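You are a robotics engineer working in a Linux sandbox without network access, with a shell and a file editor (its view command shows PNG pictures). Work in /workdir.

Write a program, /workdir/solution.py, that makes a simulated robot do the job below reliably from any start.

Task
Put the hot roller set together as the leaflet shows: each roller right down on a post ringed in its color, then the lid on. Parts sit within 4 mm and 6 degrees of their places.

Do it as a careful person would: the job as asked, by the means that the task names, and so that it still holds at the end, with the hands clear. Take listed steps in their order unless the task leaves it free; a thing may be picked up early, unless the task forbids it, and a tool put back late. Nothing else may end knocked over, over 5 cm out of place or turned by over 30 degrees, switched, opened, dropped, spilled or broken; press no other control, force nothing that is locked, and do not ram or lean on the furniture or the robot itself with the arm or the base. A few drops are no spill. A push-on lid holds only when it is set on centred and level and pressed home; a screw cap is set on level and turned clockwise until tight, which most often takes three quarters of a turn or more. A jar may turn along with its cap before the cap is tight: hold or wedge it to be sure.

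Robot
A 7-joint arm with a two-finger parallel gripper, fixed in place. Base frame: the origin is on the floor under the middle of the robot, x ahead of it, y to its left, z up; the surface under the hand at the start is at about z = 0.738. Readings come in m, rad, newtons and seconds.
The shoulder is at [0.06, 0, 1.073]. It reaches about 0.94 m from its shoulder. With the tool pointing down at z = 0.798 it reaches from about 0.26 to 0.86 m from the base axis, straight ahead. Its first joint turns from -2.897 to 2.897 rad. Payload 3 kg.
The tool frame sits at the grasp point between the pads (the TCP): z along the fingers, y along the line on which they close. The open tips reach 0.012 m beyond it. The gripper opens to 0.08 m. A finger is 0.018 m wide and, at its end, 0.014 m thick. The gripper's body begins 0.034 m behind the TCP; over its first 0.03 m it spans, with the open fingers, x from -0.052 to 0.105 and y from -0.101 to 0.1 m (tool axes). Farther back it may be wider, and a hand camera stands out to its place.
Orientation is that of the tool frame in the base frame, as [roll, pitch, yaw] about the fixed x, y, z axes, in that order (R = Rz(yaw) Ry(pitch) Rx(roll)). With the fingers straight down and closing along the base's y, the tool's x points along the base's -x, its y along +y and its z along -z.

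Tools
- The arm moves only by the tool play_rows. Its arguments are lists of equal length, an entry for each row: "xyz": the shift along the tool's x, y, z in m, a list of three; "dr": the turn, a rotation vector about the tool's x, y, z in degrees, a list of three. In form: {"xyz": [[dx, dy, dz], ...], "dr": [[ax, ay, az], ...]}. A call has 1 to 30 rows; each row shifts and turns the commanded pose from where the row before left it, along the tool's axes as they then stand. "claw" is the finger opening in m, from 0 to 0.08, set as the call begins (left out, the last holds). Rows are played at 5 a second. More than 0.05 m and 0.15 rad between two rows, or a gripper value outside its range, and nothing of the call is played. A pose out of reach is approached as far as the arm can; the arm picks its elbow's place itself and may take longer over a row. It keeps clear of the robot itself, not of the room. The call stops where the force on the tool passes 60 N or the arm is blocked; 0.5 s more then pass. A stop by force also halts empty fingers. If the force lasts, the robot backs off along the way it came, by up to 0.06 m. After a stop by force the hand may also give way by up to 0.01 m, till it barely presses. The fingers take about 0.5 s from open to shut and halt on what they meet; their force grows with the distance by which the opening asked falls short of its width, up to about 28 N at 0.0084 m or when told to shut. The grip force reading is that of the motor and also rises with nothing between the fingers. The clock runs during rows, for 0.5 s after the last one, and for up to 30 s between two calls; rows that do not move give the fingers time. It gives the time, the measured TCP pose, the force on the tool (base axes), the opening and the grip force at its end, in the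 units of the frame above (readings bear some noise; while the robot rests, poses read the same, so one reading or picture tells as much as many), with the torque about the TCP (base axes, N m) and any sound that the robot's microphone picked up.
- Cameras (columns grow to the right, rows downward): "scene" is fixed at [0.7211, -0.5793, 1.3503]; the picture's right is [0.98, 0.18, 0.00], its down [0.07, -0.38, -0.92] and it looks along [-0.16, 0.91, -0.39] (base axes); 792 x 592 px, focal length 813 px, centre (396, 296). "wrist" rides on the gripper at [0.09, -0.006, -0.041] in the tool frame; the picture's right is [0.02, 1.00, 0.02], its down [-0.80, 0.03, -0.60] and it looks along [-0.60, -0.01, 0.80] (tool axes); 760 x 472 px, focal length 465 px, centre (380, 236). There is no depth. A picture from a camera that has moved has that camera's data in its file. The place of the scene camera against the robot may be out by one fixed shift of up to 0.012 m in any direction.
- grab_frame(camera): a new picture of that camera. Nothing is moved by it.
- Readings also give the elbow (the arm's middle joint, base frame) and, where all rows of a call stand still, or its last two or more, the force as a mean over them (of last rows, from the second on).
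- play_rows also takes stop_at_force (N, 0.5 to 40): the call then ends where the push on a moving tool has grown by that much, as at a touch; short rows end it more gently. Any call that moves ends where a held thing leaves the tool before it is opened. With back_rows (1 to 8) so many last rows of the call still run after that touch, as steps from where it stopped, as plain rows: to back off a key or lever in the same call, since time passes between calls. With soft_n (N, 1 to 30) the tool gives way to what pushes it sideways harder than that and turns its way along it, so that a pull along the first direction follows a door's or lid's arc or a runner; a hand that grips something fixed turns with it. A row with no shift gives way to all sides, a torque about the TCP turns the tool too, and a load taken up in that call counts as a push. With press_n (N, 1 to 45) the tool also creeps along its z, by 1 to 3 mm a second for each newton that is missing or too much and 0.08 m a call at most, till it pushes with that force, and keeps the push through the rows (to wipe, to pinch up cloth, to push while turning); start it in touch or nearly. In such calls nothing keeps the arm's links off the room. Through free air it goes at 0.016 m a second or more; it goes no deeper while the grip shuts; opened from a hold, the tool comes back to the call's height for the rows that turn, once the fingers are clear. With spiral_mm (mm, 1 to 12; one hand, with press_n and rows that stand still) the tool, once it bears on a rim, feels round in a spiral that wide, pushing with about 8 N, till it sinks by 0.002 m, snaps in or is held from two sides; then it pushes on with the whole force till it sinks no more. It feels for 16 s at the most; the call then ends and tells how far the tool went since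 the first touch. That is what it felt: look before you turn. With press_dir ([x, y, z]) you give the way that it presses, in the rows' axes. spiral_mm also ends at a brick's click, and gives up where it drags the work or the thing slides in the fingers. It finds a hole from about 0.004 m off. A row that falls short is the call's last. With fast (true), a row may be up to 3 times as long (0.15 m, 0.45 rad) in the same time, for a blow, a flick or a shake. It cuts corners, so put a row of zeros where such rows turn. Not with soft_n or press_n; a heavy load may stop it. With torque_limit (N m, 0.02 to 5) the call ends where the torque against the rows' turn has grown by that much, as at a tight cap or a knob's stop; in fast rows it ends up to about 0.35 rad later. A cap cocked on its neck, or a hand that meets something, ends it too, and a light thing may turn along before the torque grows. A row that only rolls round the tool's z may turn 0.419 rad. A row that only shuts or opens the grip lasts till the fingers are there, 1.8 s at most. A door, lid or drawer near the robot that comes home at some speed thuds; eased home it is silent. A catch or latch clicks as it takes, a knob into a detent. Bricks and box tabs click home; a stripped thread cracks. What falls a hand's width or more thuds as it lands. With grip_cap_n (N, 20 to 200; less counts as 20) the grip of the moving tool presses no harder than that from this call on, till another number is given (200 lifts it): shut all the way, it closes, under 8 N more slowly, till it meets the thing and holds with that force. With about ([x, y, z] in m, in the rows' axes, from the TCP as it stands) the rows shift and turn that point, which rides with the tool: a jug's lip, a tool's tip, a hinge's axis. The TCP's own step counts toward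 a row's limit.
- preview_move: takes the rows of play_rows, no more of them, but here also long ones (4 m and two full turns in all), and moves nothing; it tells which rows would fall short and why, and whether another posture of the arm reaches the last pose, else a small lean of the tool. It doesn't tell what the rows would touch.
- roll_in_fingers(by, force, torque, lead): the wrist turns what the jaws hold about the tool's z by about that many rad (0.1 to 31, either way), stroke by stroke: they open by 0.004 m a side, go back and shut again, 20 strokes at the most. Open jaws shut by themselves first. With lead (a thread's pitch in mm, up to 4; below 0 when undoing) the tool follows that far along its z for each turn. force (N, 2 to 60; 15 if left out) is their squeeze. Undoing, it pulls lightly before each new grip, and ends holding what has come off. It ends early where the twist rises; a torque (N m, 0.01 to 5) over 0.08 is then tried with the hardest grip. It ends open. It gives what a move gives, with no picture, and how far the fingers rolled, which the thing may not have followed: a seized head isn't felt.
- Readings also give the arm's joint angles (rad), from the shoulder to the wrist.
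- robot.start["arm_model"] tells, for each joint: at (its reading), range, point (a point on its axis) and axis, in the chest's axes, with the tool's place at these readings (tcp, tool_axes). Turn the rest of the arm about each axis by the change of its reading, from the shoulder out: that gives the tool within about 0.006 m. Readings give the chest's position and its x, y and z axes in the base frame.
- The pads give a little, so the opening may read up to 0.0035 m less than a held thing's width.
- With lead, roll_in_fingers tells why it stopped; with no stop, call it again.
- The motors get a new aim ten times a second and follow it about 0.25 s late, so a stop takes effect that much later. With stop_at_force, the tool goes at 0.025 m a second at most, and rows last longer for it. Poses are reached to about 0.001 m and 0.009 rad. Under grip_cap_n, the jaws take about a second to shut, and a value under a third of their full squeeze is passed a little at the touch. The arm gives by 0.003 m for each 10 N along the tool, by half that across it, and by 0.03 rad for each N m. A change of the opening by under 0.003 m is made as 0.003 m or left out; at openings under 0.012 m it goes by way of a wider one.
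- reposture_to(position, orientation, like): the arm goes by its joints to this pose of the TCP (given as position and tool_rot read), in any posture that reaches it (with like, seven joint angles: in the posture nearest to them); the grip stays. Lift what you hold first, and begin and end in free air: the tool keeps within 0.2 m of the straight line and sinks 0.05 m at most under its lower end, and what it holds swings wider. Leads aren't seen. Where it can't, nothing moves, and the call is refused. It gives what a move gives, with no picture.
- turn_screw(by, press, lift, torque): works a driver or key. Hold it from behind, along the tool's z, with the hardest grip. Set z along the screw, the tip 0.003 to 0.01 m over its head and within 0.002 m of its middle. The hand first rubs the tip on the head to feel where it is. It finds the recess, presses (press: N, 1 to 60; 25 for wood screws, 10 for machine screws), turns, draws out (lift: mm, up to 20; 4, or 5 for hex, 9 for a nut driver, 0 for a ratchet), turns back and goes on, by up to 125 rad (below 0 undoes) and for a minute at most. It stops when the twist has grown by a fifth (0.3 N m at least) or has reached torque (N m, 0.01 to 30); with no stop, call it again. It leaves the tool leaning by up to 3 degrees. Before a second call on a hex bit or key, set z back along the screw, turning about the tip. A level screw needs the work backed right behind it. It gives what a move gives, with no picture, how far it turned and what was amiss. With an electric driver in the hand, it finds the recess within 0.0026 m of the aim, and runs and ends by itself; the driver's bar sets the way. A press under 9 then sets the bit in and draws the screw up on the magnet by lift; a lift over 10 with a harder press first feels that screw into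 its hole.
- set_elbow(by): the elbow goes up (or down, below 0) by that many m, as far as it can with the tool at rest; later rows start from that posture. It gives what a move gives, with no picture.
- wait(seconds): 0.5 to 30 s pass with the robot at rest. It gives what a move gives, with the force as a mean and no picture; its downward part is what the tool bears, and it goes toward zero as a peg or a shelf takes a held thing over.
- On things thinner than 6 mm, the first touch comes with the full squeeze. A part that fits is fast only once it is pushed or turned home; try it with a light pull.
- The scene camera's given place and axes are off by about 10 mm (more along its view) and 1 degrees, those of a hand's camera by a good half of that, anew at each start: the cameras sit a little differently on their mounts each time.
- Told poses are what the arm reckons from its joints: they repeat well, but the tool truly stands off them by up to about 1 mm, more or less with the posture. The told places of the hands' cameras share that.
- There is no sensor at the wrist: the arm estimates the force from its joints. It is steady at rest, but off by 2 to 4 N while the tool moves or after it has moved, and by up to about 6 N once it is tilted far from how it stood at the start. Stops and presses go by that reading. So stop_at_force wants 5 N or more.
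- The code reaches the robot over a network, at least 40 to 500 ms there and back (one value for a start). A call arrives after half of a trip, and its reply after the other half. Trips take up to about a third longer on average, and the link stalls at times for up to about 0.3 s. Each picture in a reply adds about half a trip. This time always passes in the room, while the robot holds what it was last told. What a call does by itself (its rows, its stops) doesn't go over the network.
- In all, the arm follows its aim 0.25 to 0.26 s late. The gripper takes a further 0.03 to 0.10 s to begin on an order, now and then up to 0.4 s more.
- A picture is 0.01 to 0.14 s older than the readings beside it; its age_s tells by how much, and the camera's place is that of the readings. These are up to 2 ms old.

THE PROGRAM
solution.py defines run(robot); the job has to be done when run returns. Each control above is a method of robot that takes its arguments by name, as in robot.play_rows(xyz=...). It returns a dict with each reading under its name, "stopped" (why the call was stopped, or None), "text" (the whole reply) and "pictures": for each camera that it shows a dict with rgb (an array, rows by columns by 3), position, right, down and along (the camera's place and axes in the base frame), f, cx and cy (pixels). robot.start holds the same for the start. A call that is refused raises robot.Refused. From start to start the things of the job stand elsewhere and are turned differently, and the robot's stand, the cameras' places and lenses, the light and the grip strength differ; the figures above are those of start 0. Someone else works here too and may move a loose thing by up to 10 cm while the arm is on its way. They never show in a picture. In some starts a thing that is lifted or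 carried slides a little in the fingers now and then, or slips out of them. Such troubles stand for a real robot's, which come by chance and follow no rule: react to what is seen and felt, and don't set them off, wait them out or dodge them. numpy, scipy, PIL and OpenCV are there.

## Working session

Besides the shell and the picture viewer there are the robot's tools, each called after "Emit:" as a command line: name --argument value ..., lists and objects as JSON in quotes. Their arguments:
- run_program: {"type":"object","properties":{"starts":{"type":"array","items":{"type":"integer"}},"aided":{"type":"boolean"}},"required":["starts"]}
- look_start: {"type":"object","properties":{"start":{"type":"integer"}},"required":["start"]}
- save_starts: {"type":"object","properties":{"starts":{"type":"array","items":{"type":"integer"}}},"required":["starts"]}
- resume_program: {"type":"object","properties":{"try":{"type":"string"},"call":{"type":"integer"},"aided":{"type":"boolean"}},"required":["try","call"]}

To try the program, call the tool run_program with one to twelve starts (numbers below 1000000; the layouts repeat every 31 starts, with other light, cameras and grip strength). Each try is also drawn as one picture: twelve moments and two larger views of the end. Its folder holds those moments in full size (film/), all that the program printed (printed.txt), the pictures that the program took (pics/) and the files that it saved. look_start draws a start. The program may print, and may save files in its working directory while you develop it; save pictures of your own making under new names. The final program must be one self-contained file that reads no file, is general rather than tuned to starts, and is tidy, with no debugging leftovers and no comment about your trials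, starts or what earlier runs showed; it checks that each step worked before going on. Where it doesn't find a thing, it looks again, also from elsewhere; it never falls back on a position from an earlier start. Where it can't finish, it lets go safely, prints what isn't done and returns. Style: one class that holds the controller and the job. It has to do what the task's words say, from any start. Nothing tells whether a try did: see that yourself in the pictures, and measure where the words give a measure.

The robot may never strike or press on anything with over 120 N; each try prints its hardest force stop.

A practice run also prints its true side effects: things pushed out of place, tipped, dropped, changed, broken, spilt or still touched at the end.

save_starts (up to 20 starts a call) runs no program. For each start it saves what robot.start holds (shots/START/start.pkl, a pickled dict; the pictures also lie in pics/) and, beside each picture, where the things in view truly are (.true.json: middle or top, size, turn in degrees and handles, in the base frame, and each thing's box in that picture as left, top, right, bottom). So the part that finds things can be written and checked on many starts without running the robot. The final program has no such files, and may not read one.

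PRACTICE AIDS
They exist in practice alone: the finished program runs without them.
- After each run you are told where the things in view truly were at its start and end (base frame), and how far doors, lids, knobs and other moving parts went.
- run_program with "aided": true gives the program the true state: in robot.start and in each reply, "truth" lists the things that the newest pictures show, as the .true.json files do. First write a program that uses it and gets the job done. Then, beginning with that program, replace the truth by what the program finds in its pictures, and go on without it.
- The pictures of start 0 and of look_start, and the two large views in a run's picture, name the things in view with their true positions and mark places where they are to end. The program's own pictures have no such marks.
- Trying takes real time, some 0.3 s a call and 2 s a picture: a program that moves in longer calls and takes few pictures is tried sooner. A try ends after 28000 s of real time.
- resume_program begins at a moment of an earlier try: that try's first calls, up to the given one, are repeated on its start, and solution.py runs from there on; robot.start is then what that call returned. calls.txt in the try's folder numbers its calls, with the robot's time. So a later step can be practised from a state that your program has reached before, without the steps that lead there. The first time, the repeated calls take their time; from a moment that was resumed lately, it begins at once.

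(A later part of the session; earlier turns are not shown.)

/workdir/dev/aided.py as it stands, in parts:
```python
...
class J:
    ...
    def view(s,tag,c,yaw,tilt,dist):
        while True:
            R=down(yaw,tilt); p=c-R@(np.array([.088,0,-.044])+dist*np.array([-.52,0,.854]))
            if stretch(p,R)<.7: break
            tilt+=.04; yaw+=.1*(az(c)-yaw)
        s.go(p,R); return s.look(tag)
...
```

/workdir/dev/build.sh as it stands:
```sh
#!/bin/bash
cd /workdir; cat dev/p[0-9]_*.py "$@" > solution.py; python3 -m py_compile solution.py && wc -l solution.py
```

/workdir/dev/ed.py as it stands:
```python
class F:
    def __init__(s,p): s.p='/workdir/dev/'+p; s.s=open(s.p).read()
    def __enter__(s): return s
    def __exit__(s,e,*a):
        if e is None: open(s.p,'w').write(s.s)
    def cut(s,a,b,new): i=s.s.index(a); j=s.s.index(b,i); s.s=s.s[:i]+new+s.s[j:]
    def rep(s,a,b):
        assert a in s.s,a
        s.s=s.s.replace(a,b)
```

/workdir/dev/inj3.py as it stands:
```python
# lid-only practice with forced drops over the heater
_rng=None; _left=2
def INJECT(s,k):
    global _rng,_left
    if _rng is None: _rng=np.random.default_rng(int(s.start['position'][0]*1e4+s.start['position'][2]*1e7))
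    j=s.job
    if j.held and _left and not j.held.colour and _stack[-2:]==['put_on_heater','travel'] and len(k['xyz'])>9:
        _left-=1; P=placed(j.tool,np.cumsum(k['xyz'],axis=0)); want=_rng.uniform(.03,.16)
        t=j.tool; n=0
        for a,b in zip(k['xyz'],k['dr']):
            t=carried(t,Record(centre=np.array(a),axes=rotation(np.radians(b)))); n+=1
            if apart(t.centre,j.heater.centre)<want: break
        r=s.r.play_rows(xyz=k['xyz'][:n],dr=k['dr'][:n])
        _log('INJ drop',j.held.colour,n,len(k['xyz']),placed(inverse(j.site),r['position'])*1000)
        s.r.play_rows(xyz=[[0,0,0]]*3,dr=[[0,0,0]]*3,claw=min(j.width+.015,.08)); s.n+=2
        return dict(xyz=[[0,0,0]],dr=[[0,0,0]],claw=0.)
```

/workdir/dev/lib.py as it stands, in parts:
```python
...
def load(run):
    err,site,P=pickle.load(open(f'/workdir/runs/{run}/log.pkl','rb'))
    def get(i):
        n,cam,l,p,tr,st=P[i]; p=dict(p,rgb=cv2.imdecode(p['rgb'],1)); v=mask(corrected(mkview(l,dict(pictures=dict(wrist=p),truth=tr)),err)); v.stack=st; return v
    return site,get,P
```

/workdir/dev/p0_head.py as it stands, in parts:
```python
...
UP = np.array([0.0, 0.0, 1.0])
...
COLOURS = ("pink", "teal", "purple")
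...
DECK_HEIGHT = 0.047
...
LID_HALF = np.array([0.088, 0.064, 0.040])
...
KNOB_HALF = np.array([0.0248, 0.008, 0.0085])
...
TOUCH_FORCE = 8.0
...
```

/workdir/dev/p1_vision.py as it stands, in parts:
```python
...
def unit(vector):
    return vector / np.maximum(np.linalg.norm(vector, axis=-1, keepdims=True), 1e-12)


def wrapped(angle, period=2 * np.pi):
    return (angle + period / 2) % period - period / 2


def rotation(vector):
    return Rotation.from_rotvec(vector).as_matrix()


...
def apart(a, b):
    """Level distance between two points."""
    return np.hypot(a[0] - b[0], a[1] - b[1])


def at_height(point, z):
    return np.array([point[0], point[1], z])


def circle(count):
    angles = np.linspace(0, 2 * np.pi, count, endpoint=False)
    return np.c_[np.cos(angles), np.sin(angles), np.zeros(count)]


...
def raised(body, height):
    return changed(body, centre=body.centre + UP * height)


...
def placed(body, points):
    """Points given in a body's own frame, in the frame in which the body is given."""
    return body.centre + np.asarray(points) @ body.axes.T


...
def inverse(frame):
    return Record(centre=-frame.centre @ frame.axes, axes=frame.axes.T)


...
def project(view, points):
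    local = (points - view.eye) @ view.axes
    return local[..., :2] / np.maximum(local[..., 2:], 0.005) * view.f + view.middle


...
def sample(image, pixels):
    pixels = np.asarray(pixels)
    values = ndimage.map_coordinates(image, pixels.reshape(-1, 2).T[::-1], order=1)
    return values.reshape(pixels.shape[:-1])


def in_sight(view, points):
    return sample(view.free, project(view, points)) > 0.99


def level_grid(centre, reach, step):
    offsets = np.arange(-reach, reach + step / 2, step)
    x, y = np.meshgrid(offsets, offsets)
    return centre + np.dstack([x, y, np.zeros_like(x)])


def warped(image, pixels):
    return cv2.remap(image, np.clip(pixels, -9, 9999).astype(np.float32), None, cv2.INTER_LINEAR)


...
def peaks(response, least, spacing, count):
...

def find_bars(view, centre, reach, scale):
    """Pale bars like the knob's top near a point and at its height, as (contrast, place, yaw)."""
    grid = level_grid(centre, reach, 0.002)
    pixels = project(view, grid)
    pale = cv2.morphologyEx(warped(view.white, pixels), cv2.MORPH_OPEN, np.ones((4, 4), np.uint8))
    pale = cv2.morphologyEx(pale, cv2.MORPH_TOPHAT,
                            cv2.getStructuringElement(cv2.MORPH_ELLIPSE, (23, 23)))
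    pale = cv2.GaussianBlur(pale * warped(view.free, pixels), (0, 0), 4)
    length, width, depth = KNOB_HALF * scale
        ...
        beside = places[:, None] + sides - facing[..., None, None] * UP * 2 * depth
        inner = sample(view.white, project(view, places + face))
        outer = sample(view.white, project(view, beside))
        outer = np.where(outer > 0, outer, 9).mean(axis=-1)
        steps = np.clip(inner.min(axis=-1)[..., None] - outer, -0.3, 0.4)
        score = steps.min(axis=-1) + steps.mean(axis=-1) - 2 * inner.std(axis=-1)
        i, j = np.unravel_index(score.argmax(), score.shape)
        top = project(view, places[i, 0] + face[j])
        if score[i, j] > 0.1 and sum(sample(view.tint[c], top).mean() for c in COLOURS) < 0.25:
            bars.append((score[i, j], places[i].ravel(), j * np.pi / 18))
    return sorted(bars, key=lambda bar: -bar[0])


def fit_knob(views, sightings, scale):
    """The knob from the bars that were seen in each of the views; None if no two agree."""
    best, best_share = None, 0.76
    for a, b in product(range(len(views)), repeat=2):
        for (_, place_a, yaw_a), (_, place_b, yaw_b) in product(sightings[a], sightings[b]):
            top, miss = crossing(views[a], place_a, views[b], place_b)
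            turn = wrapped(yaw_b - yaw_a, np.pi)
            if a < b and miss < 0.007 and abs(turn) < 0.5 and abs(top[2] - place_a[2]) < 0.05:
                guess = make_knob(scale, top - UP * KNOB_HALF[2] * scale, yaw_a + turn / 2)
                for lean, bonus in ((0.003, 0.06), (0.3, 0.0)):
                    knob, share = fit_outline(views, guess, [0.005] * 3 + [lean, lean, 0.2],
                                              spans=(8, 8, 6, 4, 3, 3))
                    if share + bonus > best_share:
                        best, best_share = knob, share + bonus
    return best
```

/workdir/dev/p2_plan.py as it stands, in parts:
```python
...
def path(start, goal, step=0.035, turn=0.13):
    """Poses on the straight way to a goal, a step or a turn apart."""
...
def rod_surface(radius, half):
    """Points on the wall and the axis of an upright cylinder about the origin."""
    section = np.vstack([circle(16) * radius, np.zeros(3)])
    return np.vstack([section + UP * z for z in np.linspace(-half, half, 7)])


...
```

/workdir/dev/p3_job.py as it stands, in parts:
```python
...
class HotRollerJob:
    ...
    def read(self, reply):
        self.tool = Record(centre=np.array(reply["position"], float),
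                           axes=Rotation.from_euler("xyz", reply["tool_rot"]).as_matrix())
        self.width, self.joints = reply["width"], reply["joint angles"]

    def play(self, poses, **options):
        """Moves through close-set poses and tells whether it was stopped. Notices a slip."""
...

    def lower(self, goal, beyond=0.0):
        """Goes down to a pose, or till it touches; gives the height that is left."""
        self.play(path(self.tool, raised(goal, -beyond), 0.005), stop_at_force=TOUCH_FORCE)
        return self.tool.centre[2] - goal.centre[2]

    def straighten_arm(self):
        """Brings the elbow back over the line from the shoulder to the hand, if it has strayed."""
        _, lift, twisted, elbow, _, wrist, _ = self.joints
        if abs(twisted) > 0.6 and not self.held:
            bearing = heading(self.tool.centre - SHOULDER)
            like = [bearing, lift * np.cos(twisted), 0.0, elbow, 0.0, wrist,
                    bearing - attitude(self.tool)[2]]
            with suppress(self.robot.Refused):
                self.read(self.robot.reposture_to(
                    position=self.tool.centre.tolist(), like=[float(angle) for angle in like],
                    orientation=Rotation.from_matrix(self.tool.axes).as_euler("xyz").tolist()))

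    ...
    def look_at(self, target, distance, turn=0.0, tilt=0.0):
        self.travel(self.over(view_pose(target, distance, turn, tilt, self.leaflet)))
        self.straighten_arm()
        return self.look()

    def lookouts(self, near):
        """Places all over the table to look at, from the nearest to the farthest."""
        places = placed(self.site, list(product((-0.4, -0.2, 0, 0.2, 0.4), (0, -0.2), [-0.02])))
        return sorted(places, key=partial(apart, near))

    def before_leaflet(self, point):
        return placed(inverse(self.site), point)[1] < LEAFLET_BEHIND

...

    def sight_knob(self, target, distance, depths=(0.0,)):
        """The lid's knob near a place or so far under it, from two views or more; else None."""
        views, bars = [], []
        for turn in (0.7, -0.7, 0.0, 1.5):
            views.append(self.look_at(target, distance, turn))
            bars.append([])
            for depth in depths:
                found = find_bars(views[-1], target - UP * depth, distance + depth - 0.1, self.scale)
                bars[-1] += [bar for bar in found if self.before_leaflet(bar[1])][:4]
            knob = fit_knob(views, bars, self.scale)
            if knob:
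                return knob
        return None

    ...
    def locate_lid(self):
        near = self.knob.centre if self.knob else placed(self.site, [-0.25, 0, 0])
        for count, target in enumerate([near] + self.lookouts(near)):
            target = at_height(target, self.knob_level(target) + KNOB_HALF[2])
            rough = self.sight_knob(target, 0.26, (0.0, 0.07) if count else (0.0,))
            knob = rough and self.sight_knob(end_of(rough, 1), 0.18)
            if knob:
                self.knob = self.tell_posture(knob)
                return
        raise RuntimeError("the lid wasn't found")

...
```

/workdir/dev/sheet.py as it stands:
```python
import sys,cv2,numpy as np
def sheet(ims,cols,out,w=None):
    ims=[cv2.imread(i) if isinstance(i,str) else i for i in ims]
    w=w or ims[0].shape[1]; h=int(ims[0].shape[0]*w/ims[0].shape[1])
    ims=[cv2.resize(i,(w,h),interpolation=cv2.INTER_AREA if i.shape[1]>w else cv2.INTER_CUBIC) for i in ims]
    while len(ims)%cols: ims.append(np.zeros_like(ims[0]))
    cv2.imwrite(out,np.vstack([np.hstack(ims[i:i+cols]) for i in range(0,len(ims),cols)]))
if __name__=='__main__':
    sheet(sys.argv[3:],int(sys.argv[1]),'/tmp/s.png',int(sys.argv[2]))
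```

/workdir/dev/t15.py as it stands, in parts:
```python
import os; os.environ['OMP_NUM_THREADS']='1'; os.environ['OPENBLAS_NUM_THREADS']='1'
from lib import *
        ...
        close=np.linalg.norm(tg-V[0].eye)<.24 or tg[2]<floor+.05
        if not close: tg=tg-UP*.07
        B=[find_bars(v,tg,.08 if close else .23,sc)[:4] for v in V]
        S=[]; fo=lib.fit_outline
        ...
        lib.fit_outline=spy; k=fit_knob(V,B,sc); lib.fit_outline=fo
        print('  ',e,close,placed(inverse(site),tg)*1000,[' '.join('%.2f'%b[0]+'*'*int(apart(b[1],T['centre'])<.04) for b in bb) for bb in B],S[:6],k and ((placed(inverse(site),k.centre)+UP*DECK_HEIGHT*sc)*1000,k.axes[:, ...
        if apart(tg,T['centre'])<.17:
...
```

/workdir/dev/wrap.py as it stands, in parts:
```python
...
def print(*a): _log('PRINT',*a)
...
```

View /tmp/s.png

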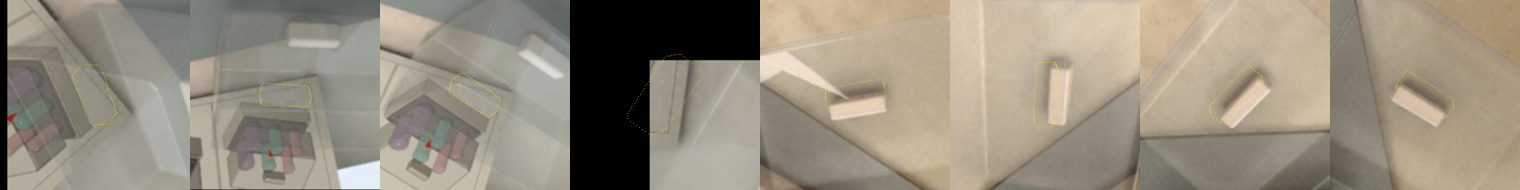

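```bash
cd /workdir && cat > /tmp/d.py <<'E'
import sys; sys.path.insert(0,'dev')
from lib import *
import inspect,lib
src=open('dev/p1_vision.py').read(); a=src.index('def find_bars'); b=src.index('def fit_knob')
exec(src[a:b].replace("        if score[i, j] > 0.1 and","        if apart(grid[peak],TC)<.045: print('   pale %.2f score %.2f'%(pale[peak],score[i,j]),steps[i,j]*100,'std %.2f'%inner[i,j].std(),'tint %.2f'%sum(sample(view.tint[c], top).mean() for c in COLOURS))\n        if score[i, j] > 0.1 and"))
for run,e in (('021_start152',243),('021_start153',454)):
    site,get,P=load(run); sc=site.scale; floor=site.centre[2]-DECK_HEIGHT*sc
    TC=[x for p in P for x in p[4] or [] if 'lid' in x['name']][-1]['centre']
    for i in range(e-3,e+1):
        for z in (.028,.012):
            print(run,i,z,end=''); find_bars(get(i),at_height(TC,floor+z),.1,sc); print()
E
python3 /tmp/d.py | grep -v '^$'
```

```text
021_start152 240 0.028   pale 0.10 score 0.06 [ 3.4 23.2 24.   4.7] std 0.06 tint 0.00
   pale 0.08 score 0.05 [16.2  6.1  1.1  0.1] std 0.00 tint 0.00
021_start152 240 0.012   pale 0.10 score 0.19 [ 8.8 18.1 29.9 10. ] std 0.03 tint 0.00
   pale 0.08 score 0.05 [16.2  5.9  1.  -0.1] std 0.01 tint 0.00
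   pale 0.06 score 0.05 [-1.2 33.6  2.8 -1. ] std 0.01 tint 0.00
021_start152 241 0.028   pale 0.13 score 0.02 [ 0.2  0.3 11.8  5.8] std 0.02 tint 0.00
   pale 0.13 score -0.05 [-2.3 34.4 20.9 -7.1] std 0.05 tint 0.00
021_start152 241 0.012   pale 0.13 score -0.06 [-3.3  0.  16.  23.1] std 0.06 tint 0.01
   pale 0.10 score 0.05 [ 2.7  2.1 14.9  6.3] std 0.02 tint 0.00
021_start152 242 0.028   pale 0.13 score 0.01 [-0.4  6.2 12.6 -0. ] std 0.02 tint 0.03
   pale 0.10 score 0.08 [ 2.7 25.1 31.6  1.3] std 0.04 tint 0.00
021_start152 242 0.012   pale 0.11 score 0.01 [ 1.5  1.7 12.2  2. ] std 0.02 tint 0.03
   pale 0.10 score 0.05 [ 2.4 16.1 30.6  1.2] std 0.04 tint 0.00
021_start152 243 0.028   pale 0.25 score 0.10 [10.1 15.7 33.7  9.2] std 0.08 tint 0.00
021_start152 243 0.012   pale 0.26 score 0.42 [22.5 24.6 40.  21.2] std 0.03 tint 0.00
021_start153 451 0.028   pale 0.35 score -0.31 [ 6.2 -7.  -5.6 -5.5] std 0.11 tint 0.02
021_start153 451 0.012   pale 0.35 score -0.31 [ 0.8 -4.3 -4.9  1.1] std 0.12 tint 0.03
021_start153 452 0.028   pale 0.22 score 0.06 [16.   7.8  4.8 15.4] std 0.05 tint 0.01
021_start153 452 0.012   pale 0.22 score 0.31 [23.1 15.9 22.6 25.6] std 0.03 tint 0.02
021_start153 453 0.028   pale 0.36 score -0.27 [-4.5  9.3  1.5  2.5] std 0.12 tint 0.03
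021_start153 453 0.012   pale 0.35 score -0.21 [12.6 -3.1  3.2 -6.4] std 0.08 tint 0.01
021_start153 454 0.028   pale 0.26 score -0.23 [ 16.6 -12.9  -8.2  -8.9] std 0.03 tint 0.02
021_start153 454 0.012   pale 0.25 score -0.26 [ 16.  -14.8  -8.2  -9.3] std 0.04 tint 0.02
```

```bash
cd /workdir && cp dev/p1_vision.py /tmp/p1_old.py && cat > /tmp/e.py <<'E'
import sys; sys.path.insert(0,'dev')
from ed import F
with F('p1_vision.py') as f:
    f.cut('def find_bars(','def fit_knob','''def bar_contrast(view, grid, axes, height):
    """How much a pale bar of 25 by 8 cells stands out on all sides, at each point of a grid."""
    top, foot = (warped(view.white, project(view, grid - UP * z)) for z in (0, height))
    darkest = cv2.erode(top, np.ones((5, 21), np.uint8))
    spread = np.sqrt(np.abs(cv2.blur(top ** 2, (21, 5)) - cv2.blur(top, (21, 5)) ** 2))
    steps = []
    for (axis, cells, strip), sign in product(((0, 14, (1, 5)), (1, 6, (21, 1))), (1, -1)):
        ground = np.where(sign * (view.eye - grid) @ axes[:, axis] > 0, foot, top)
        ground = cv2.blur(np.where(ground > 0, ground, np.float32(9)), strip)
        steps.append(np.clip(darkest - np.roll(ground, -sign * cells, 1 - axis), -0.3, 0.4))
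    return np.min(steps, axis=0) + np.mean(steps, axis=0) - 2 * spread


def find_bars(view, centre, reach, scale):
    """Pale bars like the knob's top near a point and at its height, as (place, yaw); best first."""
    found = []
    for yaw in np.arange(18) * np.pi / 18:
        frame = Record(centre=centre, axes=rotation(UP * yaw))
        grid = placed(frame, level_grid(np.zeros(3), reach + 0.03, KNOB_HALF[1] * scale / 4))
        score = bar_contrast(view, grid, frame.axes, 2 * KNOB_HALF[2] * scale)[14:-14, 14:-14]
        found += [(score[peak], grid[14:, 14:][peak], yaw) for peak in peaks(score, 0.1, 11, 8)]
    tint, bars = cv2.blur(sum(view.tint.values()), (9, 9)), []
    for _, place, yaw in sorted(found, key=lambda bar: -bar[0]):
        pale = in_sight(view, place) and sample(tint, project(view, place)) < 0.25
        if pale and all(apart(place, other) > 0.015 for other, _ in bars):
            bars.append((place, yaw))
    return bars


''')
    f.rep('(_, place_a, yaw_a), (_, place_b, yaw_b)','(place_a, yaw_a), (place_b, yaw_b)')
with F('p2_plan.py') as f:
    f.rep('''circle(16) * radius, np.zeros(3)])
    return np.vstack([section + UP * z for z in np.linspace(-half, half, 7)])''','''circle(int(radius / 0.0007)) * radius, np.zeros(3)])
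    return np.vstack([section + UP * z for z in np.linspace(-half, half, int(half / 0.002))])''')
with F('p3_job.py') as f:
    f.cut('    def lower(self','    def straighten_arm','''    def lower(self, goal, beyond=0.0):
        """Goes down to a pose, or till it touches; gives the height that is left.

        The force is only an estimate, so an early touch is checked with a firmer one.
        """
        for force in (TOUCH_FORCE, 1.5 * TOUCH_FORCE):
            self.play(path(self.tool, raised(goal, -beyond), 0.005), stop_at_force=force)
            left = self.tool.centre[2] - goal.centre[2]
            if left < 0.004:
                break
        return left

''')
    f.cut('    def sight_knob(self','            knob = fit_knob','''    def sight_knob(self, target, distance, other_heights=()):
        """The lid's knob near a place, from two views or more; None if it isn't seen."""
        views, bars = [], []
        for turn in (0.7, -0.7, 0.0, 1.5):
            views.append(self.look_at(target, distance, turn))
            bars.append([])
            for z in (target[2], *other_heights):
                found = find_bars(views[-1], at_height(target, z), distance - 0.08, self.scale)
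                bars[-1] += [(place, yaw) for place, yaw in found if self.before_leaflet(place)][:4]
''')
    f.rep('''        for count, target in enumerate([near] + self.lookouts(near)):
''','''        tipped = self.floor + np.array([0.013, LID_HALF[1] + 0.005])  # the knob's top in that case
        for count, target in enumerate([near, near] + self.lookouts(near)):
''')
    f.rep('(0.0, 0.07) if count else (0.0,))','tipped if count else ())')
E
python3 /tmp/e.py; cat > dev/t16.py <<'E'
# old vs new find_bars over all logged knob looks
import os; os.environ['OMP_NUM_THREADS']='1'; os.environ['OPENBLAS_NUM_THREADS']='1'
from lib import *
import re,multiprocessing as mp
src=open('/workdir/dev/bak_v1/p1_vision.py').read(); exec(src[src.index('def find_bars'):src.index('def fit_knob')].replace('find_bars','old_bars'))
def one(run):
    try: site,get,P=load(run)
    except Exception: return []
    sc=site.scale; out=[]; I=[i for i,p in enumerate(P) if 'sight_knob' in p[5]]
    for i in I[:4]+I[-4:]:
        T=[x for x in P[i][4] or [] if 'lid' in x['name'] and x['tilt']<25]
        if not T: continue
        v=get(i); top=np.array(T[0]['centre'])+UP*.048*sc
        if not in_sight(v,top+circle(4)*.03).all(): continue
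        t=time.time(); N=find_bars(v,top+[.01,.013,.003],.18,sc); t1=time.time(); O=old_bars(v,top+[.01,.013,.003],.16,sc)
        rk=lambda B:next((k for k,b in enumerate(B) if apart(b[-2],top)<.008+.001*T[0]['tilt'] and abs(wrapped(b[-1]-np.radians(T[0]['yaw']),np.pi))<.25),9)
        out.append((run,i,rk(N),rk(O),t1-t,time.time()-t1))
    return out
runs=[os.path.basename(d) for a in sys.argv[1:] for d in sorted(glob.glob(f'/workdir/runs/{a}_*'))]
with mp.Pool(2) as p: R=sum(p.map(one,runs,1),[])
print(len(R),'new',np.bincount([r[2] for r in R]),'old',np.bincount([r[3] for r in R]),np.mean([r[4:] for r in R],axis=0)*1000)
for r in R:
    if r[2]>1: print(r[:4])
E
cd dev; timeout 550 python3 t16.py 013 016 017 018 019
```

```text
328 new [274  23   5   4   5   2   1   3   1   7   1   0   0   1   0   0   1] old [237  44  13   4   6   1   1   0   0  22] [ 88.7 103.8]
('013_start104', 42, 2, 0)
('013_start104', 49, 5, 2)
('013_start104', 50, 3, 3)
('013_start113', 31, 3, 1)
('013_start114', 46, 2, 1)
('013_start115', 42, 9, 9)
('013_start116', 40, 7, 9)
('013_start117', 34, 3, 4)
('013_start119', 40, 2, 9)
('013_start121', 29, 9, 9)
('013_start122', 40, 7, 1)
('016_start113', 36, 4, 9)
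('016_start117', 40, 4, 5)
('016_start117', 45, 2, 3)
('016_start121', 35, 9, 9)
('017_start11', 39, 10, 9)
('017_start11', 75, 4, 1)
('017_start11', 76, 5, 2)
('017_start16', 29, 2, 3)
('017_start19', 20, 9, 9)
('017_start19', 87, 9, 6)
('017_start19', 88, 16, 1)
('017_start26', 24, 9, 9)
('018_start124', 34, 6, 2)
('018_start124', 105, 13, 9)
('018_start125', 109, 7, 1)
('019_start127', 41, 4, 9)
('019_start128', 40, 8, 9)
('019_start131', 45, 3, 2)
('019_start132', 40, 4, 9)
('019_start134', 40, 9, 9)
```

```bash
cd /workdir && cat > /tmp/v.py <<'E'
import sys; sys.path.insert(0,'dev')
from lib import *
ims=[]
for run,i in [('013_start104',49),('013_start115',42),('013_start116',40),('013_start121',29),('013_start122',40),('017_start11',39),('017_start11',76),('017_start19',88),('018_start124',34),('018_start125',109),('019_start128',40),('019_start134',40)]:
    site,get,P=load(run); sc=site.scale; v=get(i); T=[x for x in v.truth if 'lid' in x['name']]; top=np.array(T[0]['centre'])+UP*.048*sc
    N=find_bars(v,top+[.01,.013,.003],.18,sc); im=v.rgb[...,::-1].clip(0,255).astype(np.uint8).copy()
    for k,(p,y) in enumerate(N[:9]):
        a,b=project(v,p+np.outer([-1,1],rotation(UP*y)[:,0])*.02).astype(int); cv2.line(im,tuple(a.tolist()),tuple(b.tolist()),(0,0,255) if placed(inverse(site),p)[1]<.17 else (255,0,0),1); cv2.putText(im,str(k),tuple(a.tolist()),0,.7,(0,255,255),2)
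    cv2.circle(im,tuple(project(v,top).astype(int).tolist()),3,(0,255,0),-1); ims.append(im)
sheet(ims,3,'/tmp/s.png',480)
E
python3 /tmp/v.py
```

```text
(no output)
```

View /tmp/s.png

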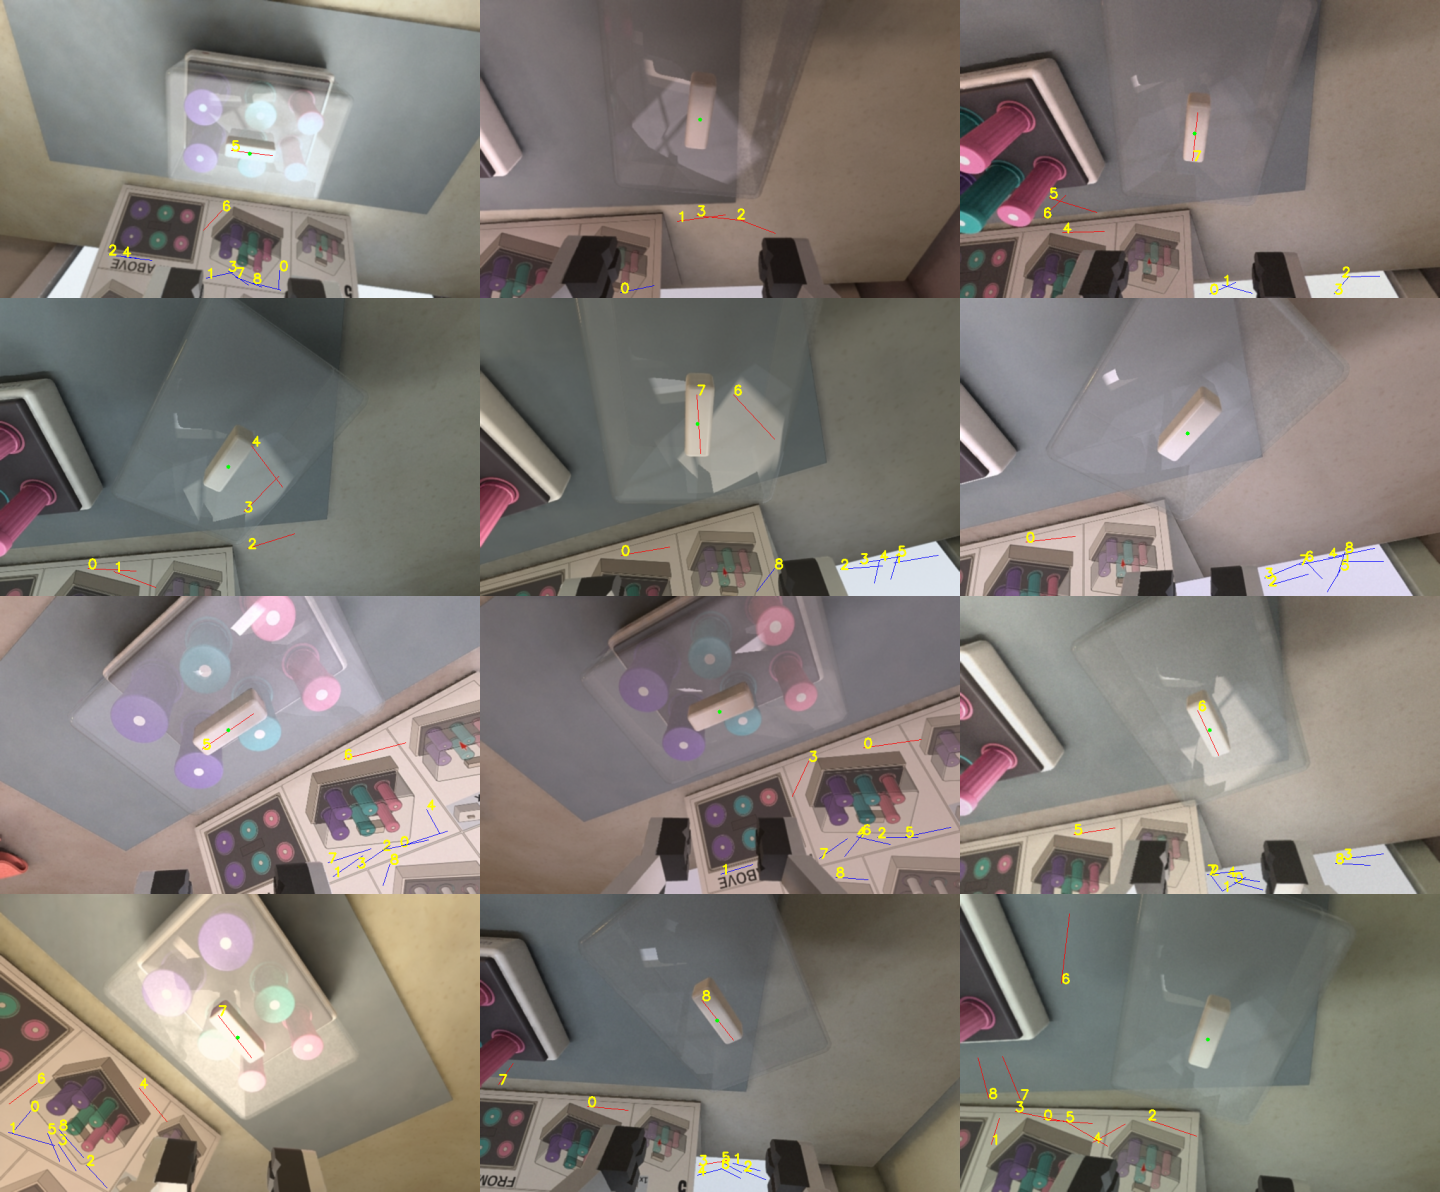

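```bash
cd /workdir && python3 - <<'E'
s=open('dev/t16.py').read()
s=s.replace("def one(run):","""src=open('/workdir/dev/p1_vision.py').read(); body=src[src.index('def find_bars'):src.index('def fit_knob')]
exec(body.replace('find_bars','bars_a').replace('score, 0.1,','score, 0.03,')); exec(body.replace('find_bars','bars_b').replace('< 0.25','< 0.4'))
def one(run):""")
a=s.index("        t=time.time(); N="); b=s.index("    return out")
s=s[:a]+"""        R=.1 if np.linalg.norm(top-v.eye)<.22 else .18
        rk=lambda B:min(4,next((k for k,b in enumerate([b for b in B if placed(inverse(site),b[-2])[1]<.17]) if apart(b[-2],top)<.008+.001*T[0]['tilt'] and abs(wrapped(b[-1]-np.radians(T[0]['yaw']),np.pi))<.25),9))
        out.append((run,i,*[rk(f(v,top+[.01,.013,.003],R-.02*(f is old_bars),sc)) for f in (find_bars,old_bars,bars_a,bars_b)]))
"""+s[b:]
s=s[:s.index("print(len(R)")]+"print(len(R),[np.bincount([r[k] for r in R]) for k in range(2,6)])\n"
open('dev/t16.py','w').write(s)
E
cd dev; timeout 550 python3 t16.py 013 016 017 018 019
```

```text
328 [array([302,  12,   5,   0,   9]), array([261,  33,  11,   1,  22]), array([303,  14,   5,   0,   6]), array([302,  12,   5,   0,   9])]
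```

```bash
cd /workdir && sed -i 's/peaks(score, 0.1, 11, 8)/peaks(score, 0.05, 11, 8)/' dev/p1_vision.py && python3 - <<'E'
s=open('dev/t15.py').read()
s=s.replace("if not close: tg=tg-UP*.07","if not close: tg=at_height(tg,floor+.013)").replace(".08 if close else .23,sc)[:4]",".1 if close else .18,sc)[:4]").replace("'%.2f'%b[0]+'*'*int(apart(b[1],","'o'+'*'*int(apart(b[0],").replace("[-11:]","[-12:]")
open('dev/t15.py','w').write(s)
E
cd dev; python3 t15.py 021_start152 021_start153 020_start144 020_start145 020_start146 | cut -c1-230; cd ..; dev/build.sh dev/wrap.py dev/inj3.py
```

```text
021_start152 [-223.1  155.3    0.6] 155 72.0
   235 False [-66.9  -3.  -33.3] ['o o o o', 'o o o o', 'o o o o', 'o o o o'] ['0.41', '0.39', '0.46', '0.54', '0.39', '0.53'] None
   243 False [-201.2    0.4  -33.3] ['o* o o o', 'o o o o', 'o o o o', 'o* o o o'] ['0.76', '0.97', '0.42', '0.41', '0.56', '0.57'] (array([-228.8,  139.9,   12.5]), array([ 41.5, -13.1,  90. ]))
   263 False [-401.1   -0.1  -33.3] ['o o o o', 'o o o o', 'o o o o', 'o o o o'] [] None
021_start153 [  21.4 -182.2   -3.7] 161 -173.0
   454 False [  55.7 -200.2  -34.7] ['o* o o o', 'o* o o o', 'o* o o o', 'o* o o o'] ['0.79', '0.93', '0.86', '0.85', '0.79', '0.94'] (array([  12.3, -173.9,    5. ]), array([  8.9, -31.4,  94.5]))
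   465 False [ 209.4 -203.1  -34.7] ['o* o o o', 'o o o o', 'o* o o* o', 'o* o o o'] ['0.60', '0.53', '0.88', '0.84', '0.52', '0.49'] (array([  11.3, -175. ,    6.1]), array([ -0.,  -0., 100.]))
   475 False [-191.6 -196.   -34.7] ['o o o o', 'o* o o o', 'o* o o o', 'o o o o'] ['0.54', '0.48', '0.85', '0.97', '0.37', '0.44'] (array([  13.4, -174.7,    5.8]), array([  4.1, -31.1,  95. ]))
020_start144 [-377.  -175.7   -4.2] 180 -70.0
   316 False [-203.8   -1.8  -34.4] ['o o* o o', 'o o o o', 'o o o o', 'o* o o o'] ['0.64', '0.66', '0.62', '0.62', '0.82', '0.82'] (array([-377.4, -176.7,    3.4]), array([ -0.,  -0., 100.]))
   324 False [-202.4 -204.1  -34.4] ['o* o o o', 'o* o o o', 'o* o o o', 'o* o o o'] ['0.99', '0.99', '0.38', '0.41', '0.99', '0.99'] (array([-376.8, -176.1,    3.7]), array([ -0.,   0., 100.]))
   332 False [-402.4   -3.   -34.4] ['o* o o o', 'o o o o', 'o', 'o* o o o'] ['0.60', '0.66', '0.99', '1.00'] (array([-376.1, -175.6,    5.8]), array([ -0.,   0., 100.]))
   340 False [-402.9 -201.6  -34.4] ['o*', 'o* o', 'o* o o o', 'o* o o'] ['0.98', '0.98', '0.98', '0.97', '0.98', '0.99'] (array([-376.6, -176.4,    3.9]), array([  0.,   0., 100.]))
020_start145 [-296.8  145.2    1.4] 180 -112.0
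   276 False [-196.     2.   -32.9] ['o* o o o', 'o* o o o', 'o* o o o', 'o* o o o'] ['0.93', '0.93', '0.73', '0.71', '0.92', '0.92'] (array([-296.3,  143.8,    9.9]), array([  0.,  -0., 100.]))
   296 False [-396.3    1.5  -32.9] ['o o o', 'o* o o o', 'o* o o o', 'o o o o'] ['0.93', '0.96'] (array([-296.4,  142.6,   11.4]), array([  0.,  -0., 100.]))
020_start146 [-302.6  118.6    1.2] 161 59.0
   236 True [-212.6  203.4   34.7] ['o o o o', 'o o o o', 'o o o o', 'o o o o'] ['0.45', '0.41', '0.47', '0.44'] None
   256 False [-395.6   -0.   -34.5] ['o*', 'o* o o o', 'o* o o', 'o'] ['0.80', '0.96', '0.76', '0.96', '0.77', '0.80'] (array([-295.7,  129.3,   12.7]), array([-25.9,  22. ,  94.1]))
1535 solution.py
```

Emit:
run_program --starts '[152,153,155,156,157,158]' --aided true

```text
start 152: the program ran to its end; ended at 1324 s after 696 calls; force stops 0; side effects: none; picture: runs/023_start152/film.png
truly, at the start (base frame, m): small pink roller middle [0.549, 0.057, 0.769], turned -129.0 degrees; small pink roller middle [0.684, -0.107, 0.769], turned 75.0 degrees; medium teal roller middle [0.748, -0.149, 0.769], turned -48.0 degrees; medium teal roller middle [0.679, 0.05, 0.769], turned -13.0 degrees; large purple roller middle [0.57, -0.075, 0.769], turned -41.0 degrees; large purple roller middle [0.783, -0.009, 0.769], turned 41.0 degrees; heater lid middle [0.627, 0.43, 0.786], turned 144.0 degrees; roller heater middle [0.649, 0.19, 0.783], turned -88.0 degrees
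truly, at the end (base frame, m): small pink roller middle [0.616, 0.245, 0.814], turned -127.0 degrees; small pink roller middle [0.676, 0.249, 0.814], turned 45.0 degrees; medium teal roller middle [0.619, 0.196, 0.814], turned -83.0 degrees; medium teal roller middle [0.678, 0.2, 0.814], turned -20.0 degrees; large purple roller middle [0.623, 0.139, 0.814], turned 20.0 degrees; large purple roller middle [0.681, 0.142, 0.814], turned -6.0 degrees; heater lid middle [0.696, 0.291, 0.829], turned -130.0 degrees; coral towel middle [0.638, -0.345, 0.754], its own corners [[0.593, -0.234, 0.738], [0.559, -0.343, 0.739], [0.544, -0.463, 0.74], [0.626, -0.252, 0.775]], 29% lying open

start 153: the program ran to its end; ended at 1069 s after 575 calls; force stops 0; side effects: none; picture: runs/023_start153/film.png
truly, at the start (base frame, m): small pink roller middle [0.533, 0.336, 0.775], turned 80.0 degrees; small pink roller middle [0.676, 0.328, 0.775], turned -125.0 degrees; medium teal roller middle [0.763, 0.361, 0.775], turned 48.0 degrees; medium teal roller middle [0.59, 0.422, 0.775], turned 55.0 degrees; large purple roller middle [0.602, 0.241, 0.775], turned 172.0 degrees; large purple roller middle [0.692, 0.437, 0.775], turned -170.0 degrees; heater lid middle [0.285, 0.68, 0.792], turned -155.0 degrees
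truly, at the end (base frame, m): small pink roller middle [0.449, 0.592, 0.822], turned 68.0 degrees; small pink roller middle [0.506, 0.614, 0.822], turned -165.0 degrees; medium teal roller middle [0.468, 0.544, 0.822], turned 8.0 degrees; medium teal roller middle [0.524, 0.566, 0.822], turned 26.0 degrees; large purple roller middle [0.487, 0.489, 0.822], turned -168.0 degrees; large purple roller middle [0.544, 0.511, 0.822], turned 133.0 degrees; heater lid middle [0.329, 0.486, 0.808], turned -133.0 degrees; roller heater middle [0.498, 0.549, 0.79], turned -70.0 degrees; roller board middle [0.479, 0.519, 0.74], turned -42.0 degrees; roller leaflet middle [0.628, 0.756, 0.87], turned -43.0 degrees

start 155: the program ran to its end; ended at 1078 s after 588 calls; force stops 0; side effects: none; picture: runs/023_start155/film.png
truly, at the start (base frame, m): small pink roller middle [0.575, 0.35, 0.774], turned 100.0 degrees; small pink roller middle [0.734, 0.3, 0.774], turned 140.0 degrees; medium teal roller middle [0.755, 0.378, 0.774], turned -129.0 degrees; medium teal roller middle [0.637, 0.391, 0.774], turned 152.0 degrees; large purple roller middle [0.621, 0.26, 0.774], turned -164.0 degrees; large purple roller middle [0.712, 0.468, 0.774], turned -56.0 degrees; heater lid middle [0.352, 0.743, 0.791], turned -128.0 degrees
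truly, at the end (base frame, m): small pink roller middle [0.454, 0.554, 0.82], turned 107.0 degrees; small pink roller middle [0.498, 0.594, 0.82], turned 156.0 degrees; medium teal roller middle [0.531, 0.558, 0.82], turned -84.0 degrees; medium teal roller middle [0.488, 0.517, 0.82], turned -165.0 degrees; large purple roller middle [0.526, 0.476, 0.82], turned 165.0 degrees; large purple roller middle [0.57, 0.515, 0.82], turned 94.0 degrees; heater lid middle [0.484, 0.647, 0.835], turned -78.0 degrees; roller heater middle [0.513, 0.533, 0.789], turned -48.0 degrees; roller board middle [0.52, 0.539, 0.741], turned -48.0 degrees; roller leaflet middle [0.722, 0.723, 0.871], turned -48.0 degrees

start 156: the program ran to its end; ended at 1544 s after 713 calls; force stops 0; side effects: none; picture: runs/023_start156/film.png
truly, at the start (base frame, m): small pink roller middle [0.558, 0.359, 0.779], turned 38.0 degrees; small pink roller middle [0.697, 0.324, 0.779], turned -178.0 degrees; medium teal roller middle [0.791, 0.341, 0.779], turned -110.0 degrees; medium teal roller middle [0.615, 0.447, 0.779], turned -70.0 degrees; large purple roller middle [0.634, 0.268, 0.779], turned 97.0 degrees; large purple roller middle [0.668, 0.469, 0.779], turned -167.0 degrees; heater lid middle [0.32, 0.671, 0.796], turned 32.0 degrees; roller heater middle [0.493, 0.509, 0.793], turned -46.0 degrees; roller board middle [0.5, 0.515, 0.746], turned -46.0 degrees
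truly, at the end (base frame, m): small pink roller middle [0.435, 0.528, 0.824], turned 39.0 degrees; small pink roller middle [0.477, 0.568, 0.824], turned 166.0 degrees; medium teal roller middle [0.469, 0.492, 0.824], turned 12.0 degrees; medium teal roller middle [0.51, 0.534, 0.824], turned -145.0 degrees; large purple roller middle [0.508, 0.452, 0.824], turned 64.0 degrees; large purple roller middle [0.55, 0.493, 0.824], turned -122.0 degrees; heater lid middle [0.423, 0.785, 0.796], turned 4.0 degrees; roller heater middle [0.493, 0.509, 0.793], turned -46.0 degrees; roller board middle [0.5, 0.515, 0.746], turned -46.0 degrees; roller leaflet middle [0.719, 0.689, 0.875], turned -46.0 degrees

start 157: the program ran to its end; ended at 795 s after 452 calls; force stops 0; side effects: none; picture: runs/023_start157/film.png
truly, at the start (base frame, m): small pink roller middle [0.534, 0.393, 0.78], turned -160.0 degrees; small pink roller middle [0.721, 0.381, 0.78], turned 93.0 degrees; medium teal roller middle [0.796, 0.429, 0.78], turned 63.0 degrees; medium teal roller middle [0.639, 0.421, 0.78], turned -122.0 degrees; large purple roller middle [0.663, 0.289, 0.78], turned 41.0 degrees; large purple roller middle [0.684, 0.514, 0.78], turned 171.0 degrees; heater lid middle [0.286, 0.68, 0.797], turned -157.0 degrees
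truly, at the end (base frame, m): small pink roller middle [0.425, 0.57, 0.826], turned -135.0 degrees; small pink roller middle [0.464, 0.615, 0.827], turned 63.0 degrees; medium teal roller middle [0.461, 0.536, 0.826], turned 122.0 degrees; medium teal roller middle [0.502, 0.581, 0.827], turned -165.0 degrees; large purple roller middle [0.505, 0.498, 0.826], turned 12.0 degrees; large purple roller middle [0.544, 0.542, 0.826], turned -132.0 degrees; heater lid middle [0.388, 0.582, 0.837], turned 180.0 degrees

start 158: the program ran to its end; ended at 757 s after 430 calls; force stops 0; side effects: none; picture: runs/023_start158/film.png
truly, at the start (base frame, m): small pink roller middle [0.482, 0.392, 0.768], turned 20.0 degrees; small pink roller middle [0.633, 0.393, 0.768], turned -37.0 degrees; medium teal roller middle [0.699, 0.412, 0.768], turned -16.0 degrees; medium teal roller middle [0.559, 0.437, 0.768], turned 176.0 degrees; large purple roller middle [0.606, 0.333, 0.768], turned -112.0 degrees; large purple roller middle [0.64, 0.479, 0.768], turned -96.0 degrees; heater lid middle [0.263, 0.752, 0.786], turned 38.0 degrees
truly, at the end (base frame, m): small pink roller middle [0.36, 0.566, 0.815], turned 20.0 degrees; small pink roller middle [0.397, 0.613, 0.815], turned -67.0 degrees; medium teal roller middle [0.436, 0.581, 0.815], turned 0.0 degrees; medium teal roller middle [0.398, 0.534, 0.815], turned 179.0 degrees; large purple roller middle [0.444, 0.498, 0.815], turned -51.0 degrees; large purple roller middle [0.482, 0.544, 0.815], turned -143.0 degrees; heater lid middle [0.354, 0.595, 0.83], turned -19.0 degrees
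```

```bash
cd /workdir && cat > dev/lidlog.sh <<'E'
#!/bin/bash
for d in /workdir/runs/$1_start${3:-*}; do echo == $(basename $d); sed -n '/INJ/,$p' $d/out.txt | grep -v -e reposture -e check_posts -e slipped -e 'sight_knob knob' -e ' pick ' -e ' set_down' | sed 's/.*sight_knob None/sk None/; s/preview [0-9]* .*/preview/; s/ t[0-9]* / /; s/PRINT Setback//' | uniq -c | cut -c6-135 | head -$2; done
E
chmod +x dev/lidlog.sh; dev/lidlog.sh 023 12; cat > dev/ends.py <<'E'
from lib import *
ims=[]
for d in sorted(glob.glob(f'/workdir/runs/{sys.argv[1]}_*')):
    if 'PRINT Done' in open(d+'/out.txt').read(): continue
    site,get,P=load(os.path.basename(d)); best=[]
    for i,p in list(enumerate(P))[-40:]:
        for x in p[4] or []:
            if 'lid' in x['name']:
                e=np.array(x['centre'])-p[3]['position']; best.append((abs(np.linalg.norm(e)-.28)+2*(1-unit(e)@p[3]['along']),i,x))
    _,i,x=min(best,key=lambda b:b[0]); print(d[-3:],i,(placed(inverse(site),x['centre'])+UP*.047)*1000,x['tilt'])
    ims+=[get(i).rgb[...,::-1].clip(0,255).astype(np.uint8),cv2.resize(cv2.imread(sorted(glob.glob(d+'/film/*.png'))[-1])[130:330,170:490],(760,472))]
sheet(ims,4,'/tmp/s.png',380)
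E
cd dev; python3 ends.py 023
```

```text
== 023_start152
 1 INJ drop None 17 24 [-67.8  -3.5 171.9]
12 sk None
 1 : the lid wasn't found.
12 sk None
 1 : the lid wasn't found.
12 sk None
 1 : the lid wasn't found.
12 sk None
 1 : the lid wasn't found.
12 sk None
 1 : the lid wasn't found.
 1 PRINT Not done. Not in place: the lid.
== 023_start153
 1 INJ drop None 11 15 [-56.   0. 177.]
 3 sk None
 1 197/p63 locate_lid knob [-313.9 -122.5   10.8] axis [   0.   -0. -100.] yaw 19.6; False
 1 199/p63 plan grip k150 [-230.1  -95.9   92.5] lean [ -0. -30.] psi -6 cost 1.28; grip k150 [-135.2 -112.1   61.7] lean [ 0. 60.
 1 202/p64 lower 0.4; [0.1, 0.8, 1.6]
 1 205/p65 check_hold  TRUE [-1.1 87.6  1.7] tilt 90
 1 207/p65 lower 2.8; [-3.0, 1.2, 4.1]
 3 sk None
 1 269/p93 lower 13.2; [-1.6, -0.8, 0.4]
 1 269/p93 locate_lid knob [ -53.3 -289.4   59.1] axis [100.  -1.   0.] yaw 89.4; False
 1 271/p93 plan grip k-30 [ -44.1 -289.5   62.1] lean [-0. 60.] psi -103 cost 1.55; grip k-30 [   0.  -203.    92.7] lean [ -0. -3
 1 : it is no longer where it was seen.
== 023_start155
 1 INJ drop None 11 17 [-95.    8.4 172.1]
 4 sk None
 1 211/p69 lower 0.2; [1.5, 0.7, 0.1]
 1 211/p69 locate_lid knob [ 28.9 -39.9  42.4] axis [-76.9 -64.   -0. ] yaw -50.2; False
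 1 211/p69 plan None
 1 : the lid can't be gripped.
 3 sk None
 1 260/p91 lower 0.5; [-0.1, 0.5, 0.3]
 1 260/p91 locate_lid knob [ 24.2 -36.7  35.9] axis [-72.8 -68.5  -0. ] yaw -46.7; False
 1 260/p91 plan None
 1 : the lid can't be gripped.
 3 sk None
== 023_start156
 1 INJ drop None 9 17 [-128.9   -6.5  171.2]
12 sk None
 1 : the lid wasn't found.
12 sk None
 1 : the lid wasn't found.
12 sk None
 1 : the lid wasn't found.
 1 sk None
 1 685/p284 locate_lid knob [-237.9  133.3   11.3] axis [ 28.5 -18.5 -94. ] yaw 50.5; False
 1 685/p284 plan None
 1 : the lid can't be gripped.
 1 sk None
== 023_start157
 1 INJ drop None 9 15 [-104.6  -17.8  174.4]
 7 sk None
 1 282/p93 locate_lid knob [-53.8 156.9   6.2] axis [   0.    0. -100.] yaw 0.5; False
 1     preview
 1 285/p93 plan grip k150 [-140.5  153.1   86.7] lean [ -0. -30.] psi -13 cost 1.28; grip k150 [-134.6 -286.7   60.8] lean [ 0. 60
 1 : it is no longer where it was seen.
 1 323/p111 locate_rollers 
 1 : a pink roller wasn't found.
 1 359/p128 locate_rollers 
 1 : a pink roller wasn't found.
 1 379/p137 inspect pink; [-126.3    1.7  -26.8]
 1 395/p145 locate_rollers 
== 023_start158
 1 INJ drop None 13 17 [-45.3  10.6 174. ]
12 sk None
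 1 : the lid wasn't found.
 2 sk None
 1 312/p119 locate_lid knob [-44.6 152.7  18.9] axis [  -0.    0. -100.] yaw 2.2; False
 1 314/p119 plan grip k150 [-131.4  146.5   99.6] lean [  0. -30.] psi -12 cost 1.28; grip k150 [ 134.7 -113.1   61. ] lean [ 0. 6
 1 318/p120 lower 17.8; [-1.5, 0.2, 6.1]
 1 : the hand met something on its way down.
 1 354/p137 locate_rollers 
 1 : a pink roller wasn't found.
 1 391/p154 locate_rollers 
 1 : a pink roller wasn't found.Traceback (most recent call last):
  File "/workdir/dev/ends.py", line 5, in <module>
    site,get,P=load(os.path.basename(d)); best=[]
                    ^^
NameError: name 'os' is not defined. Did you forget to import 'os'?
```

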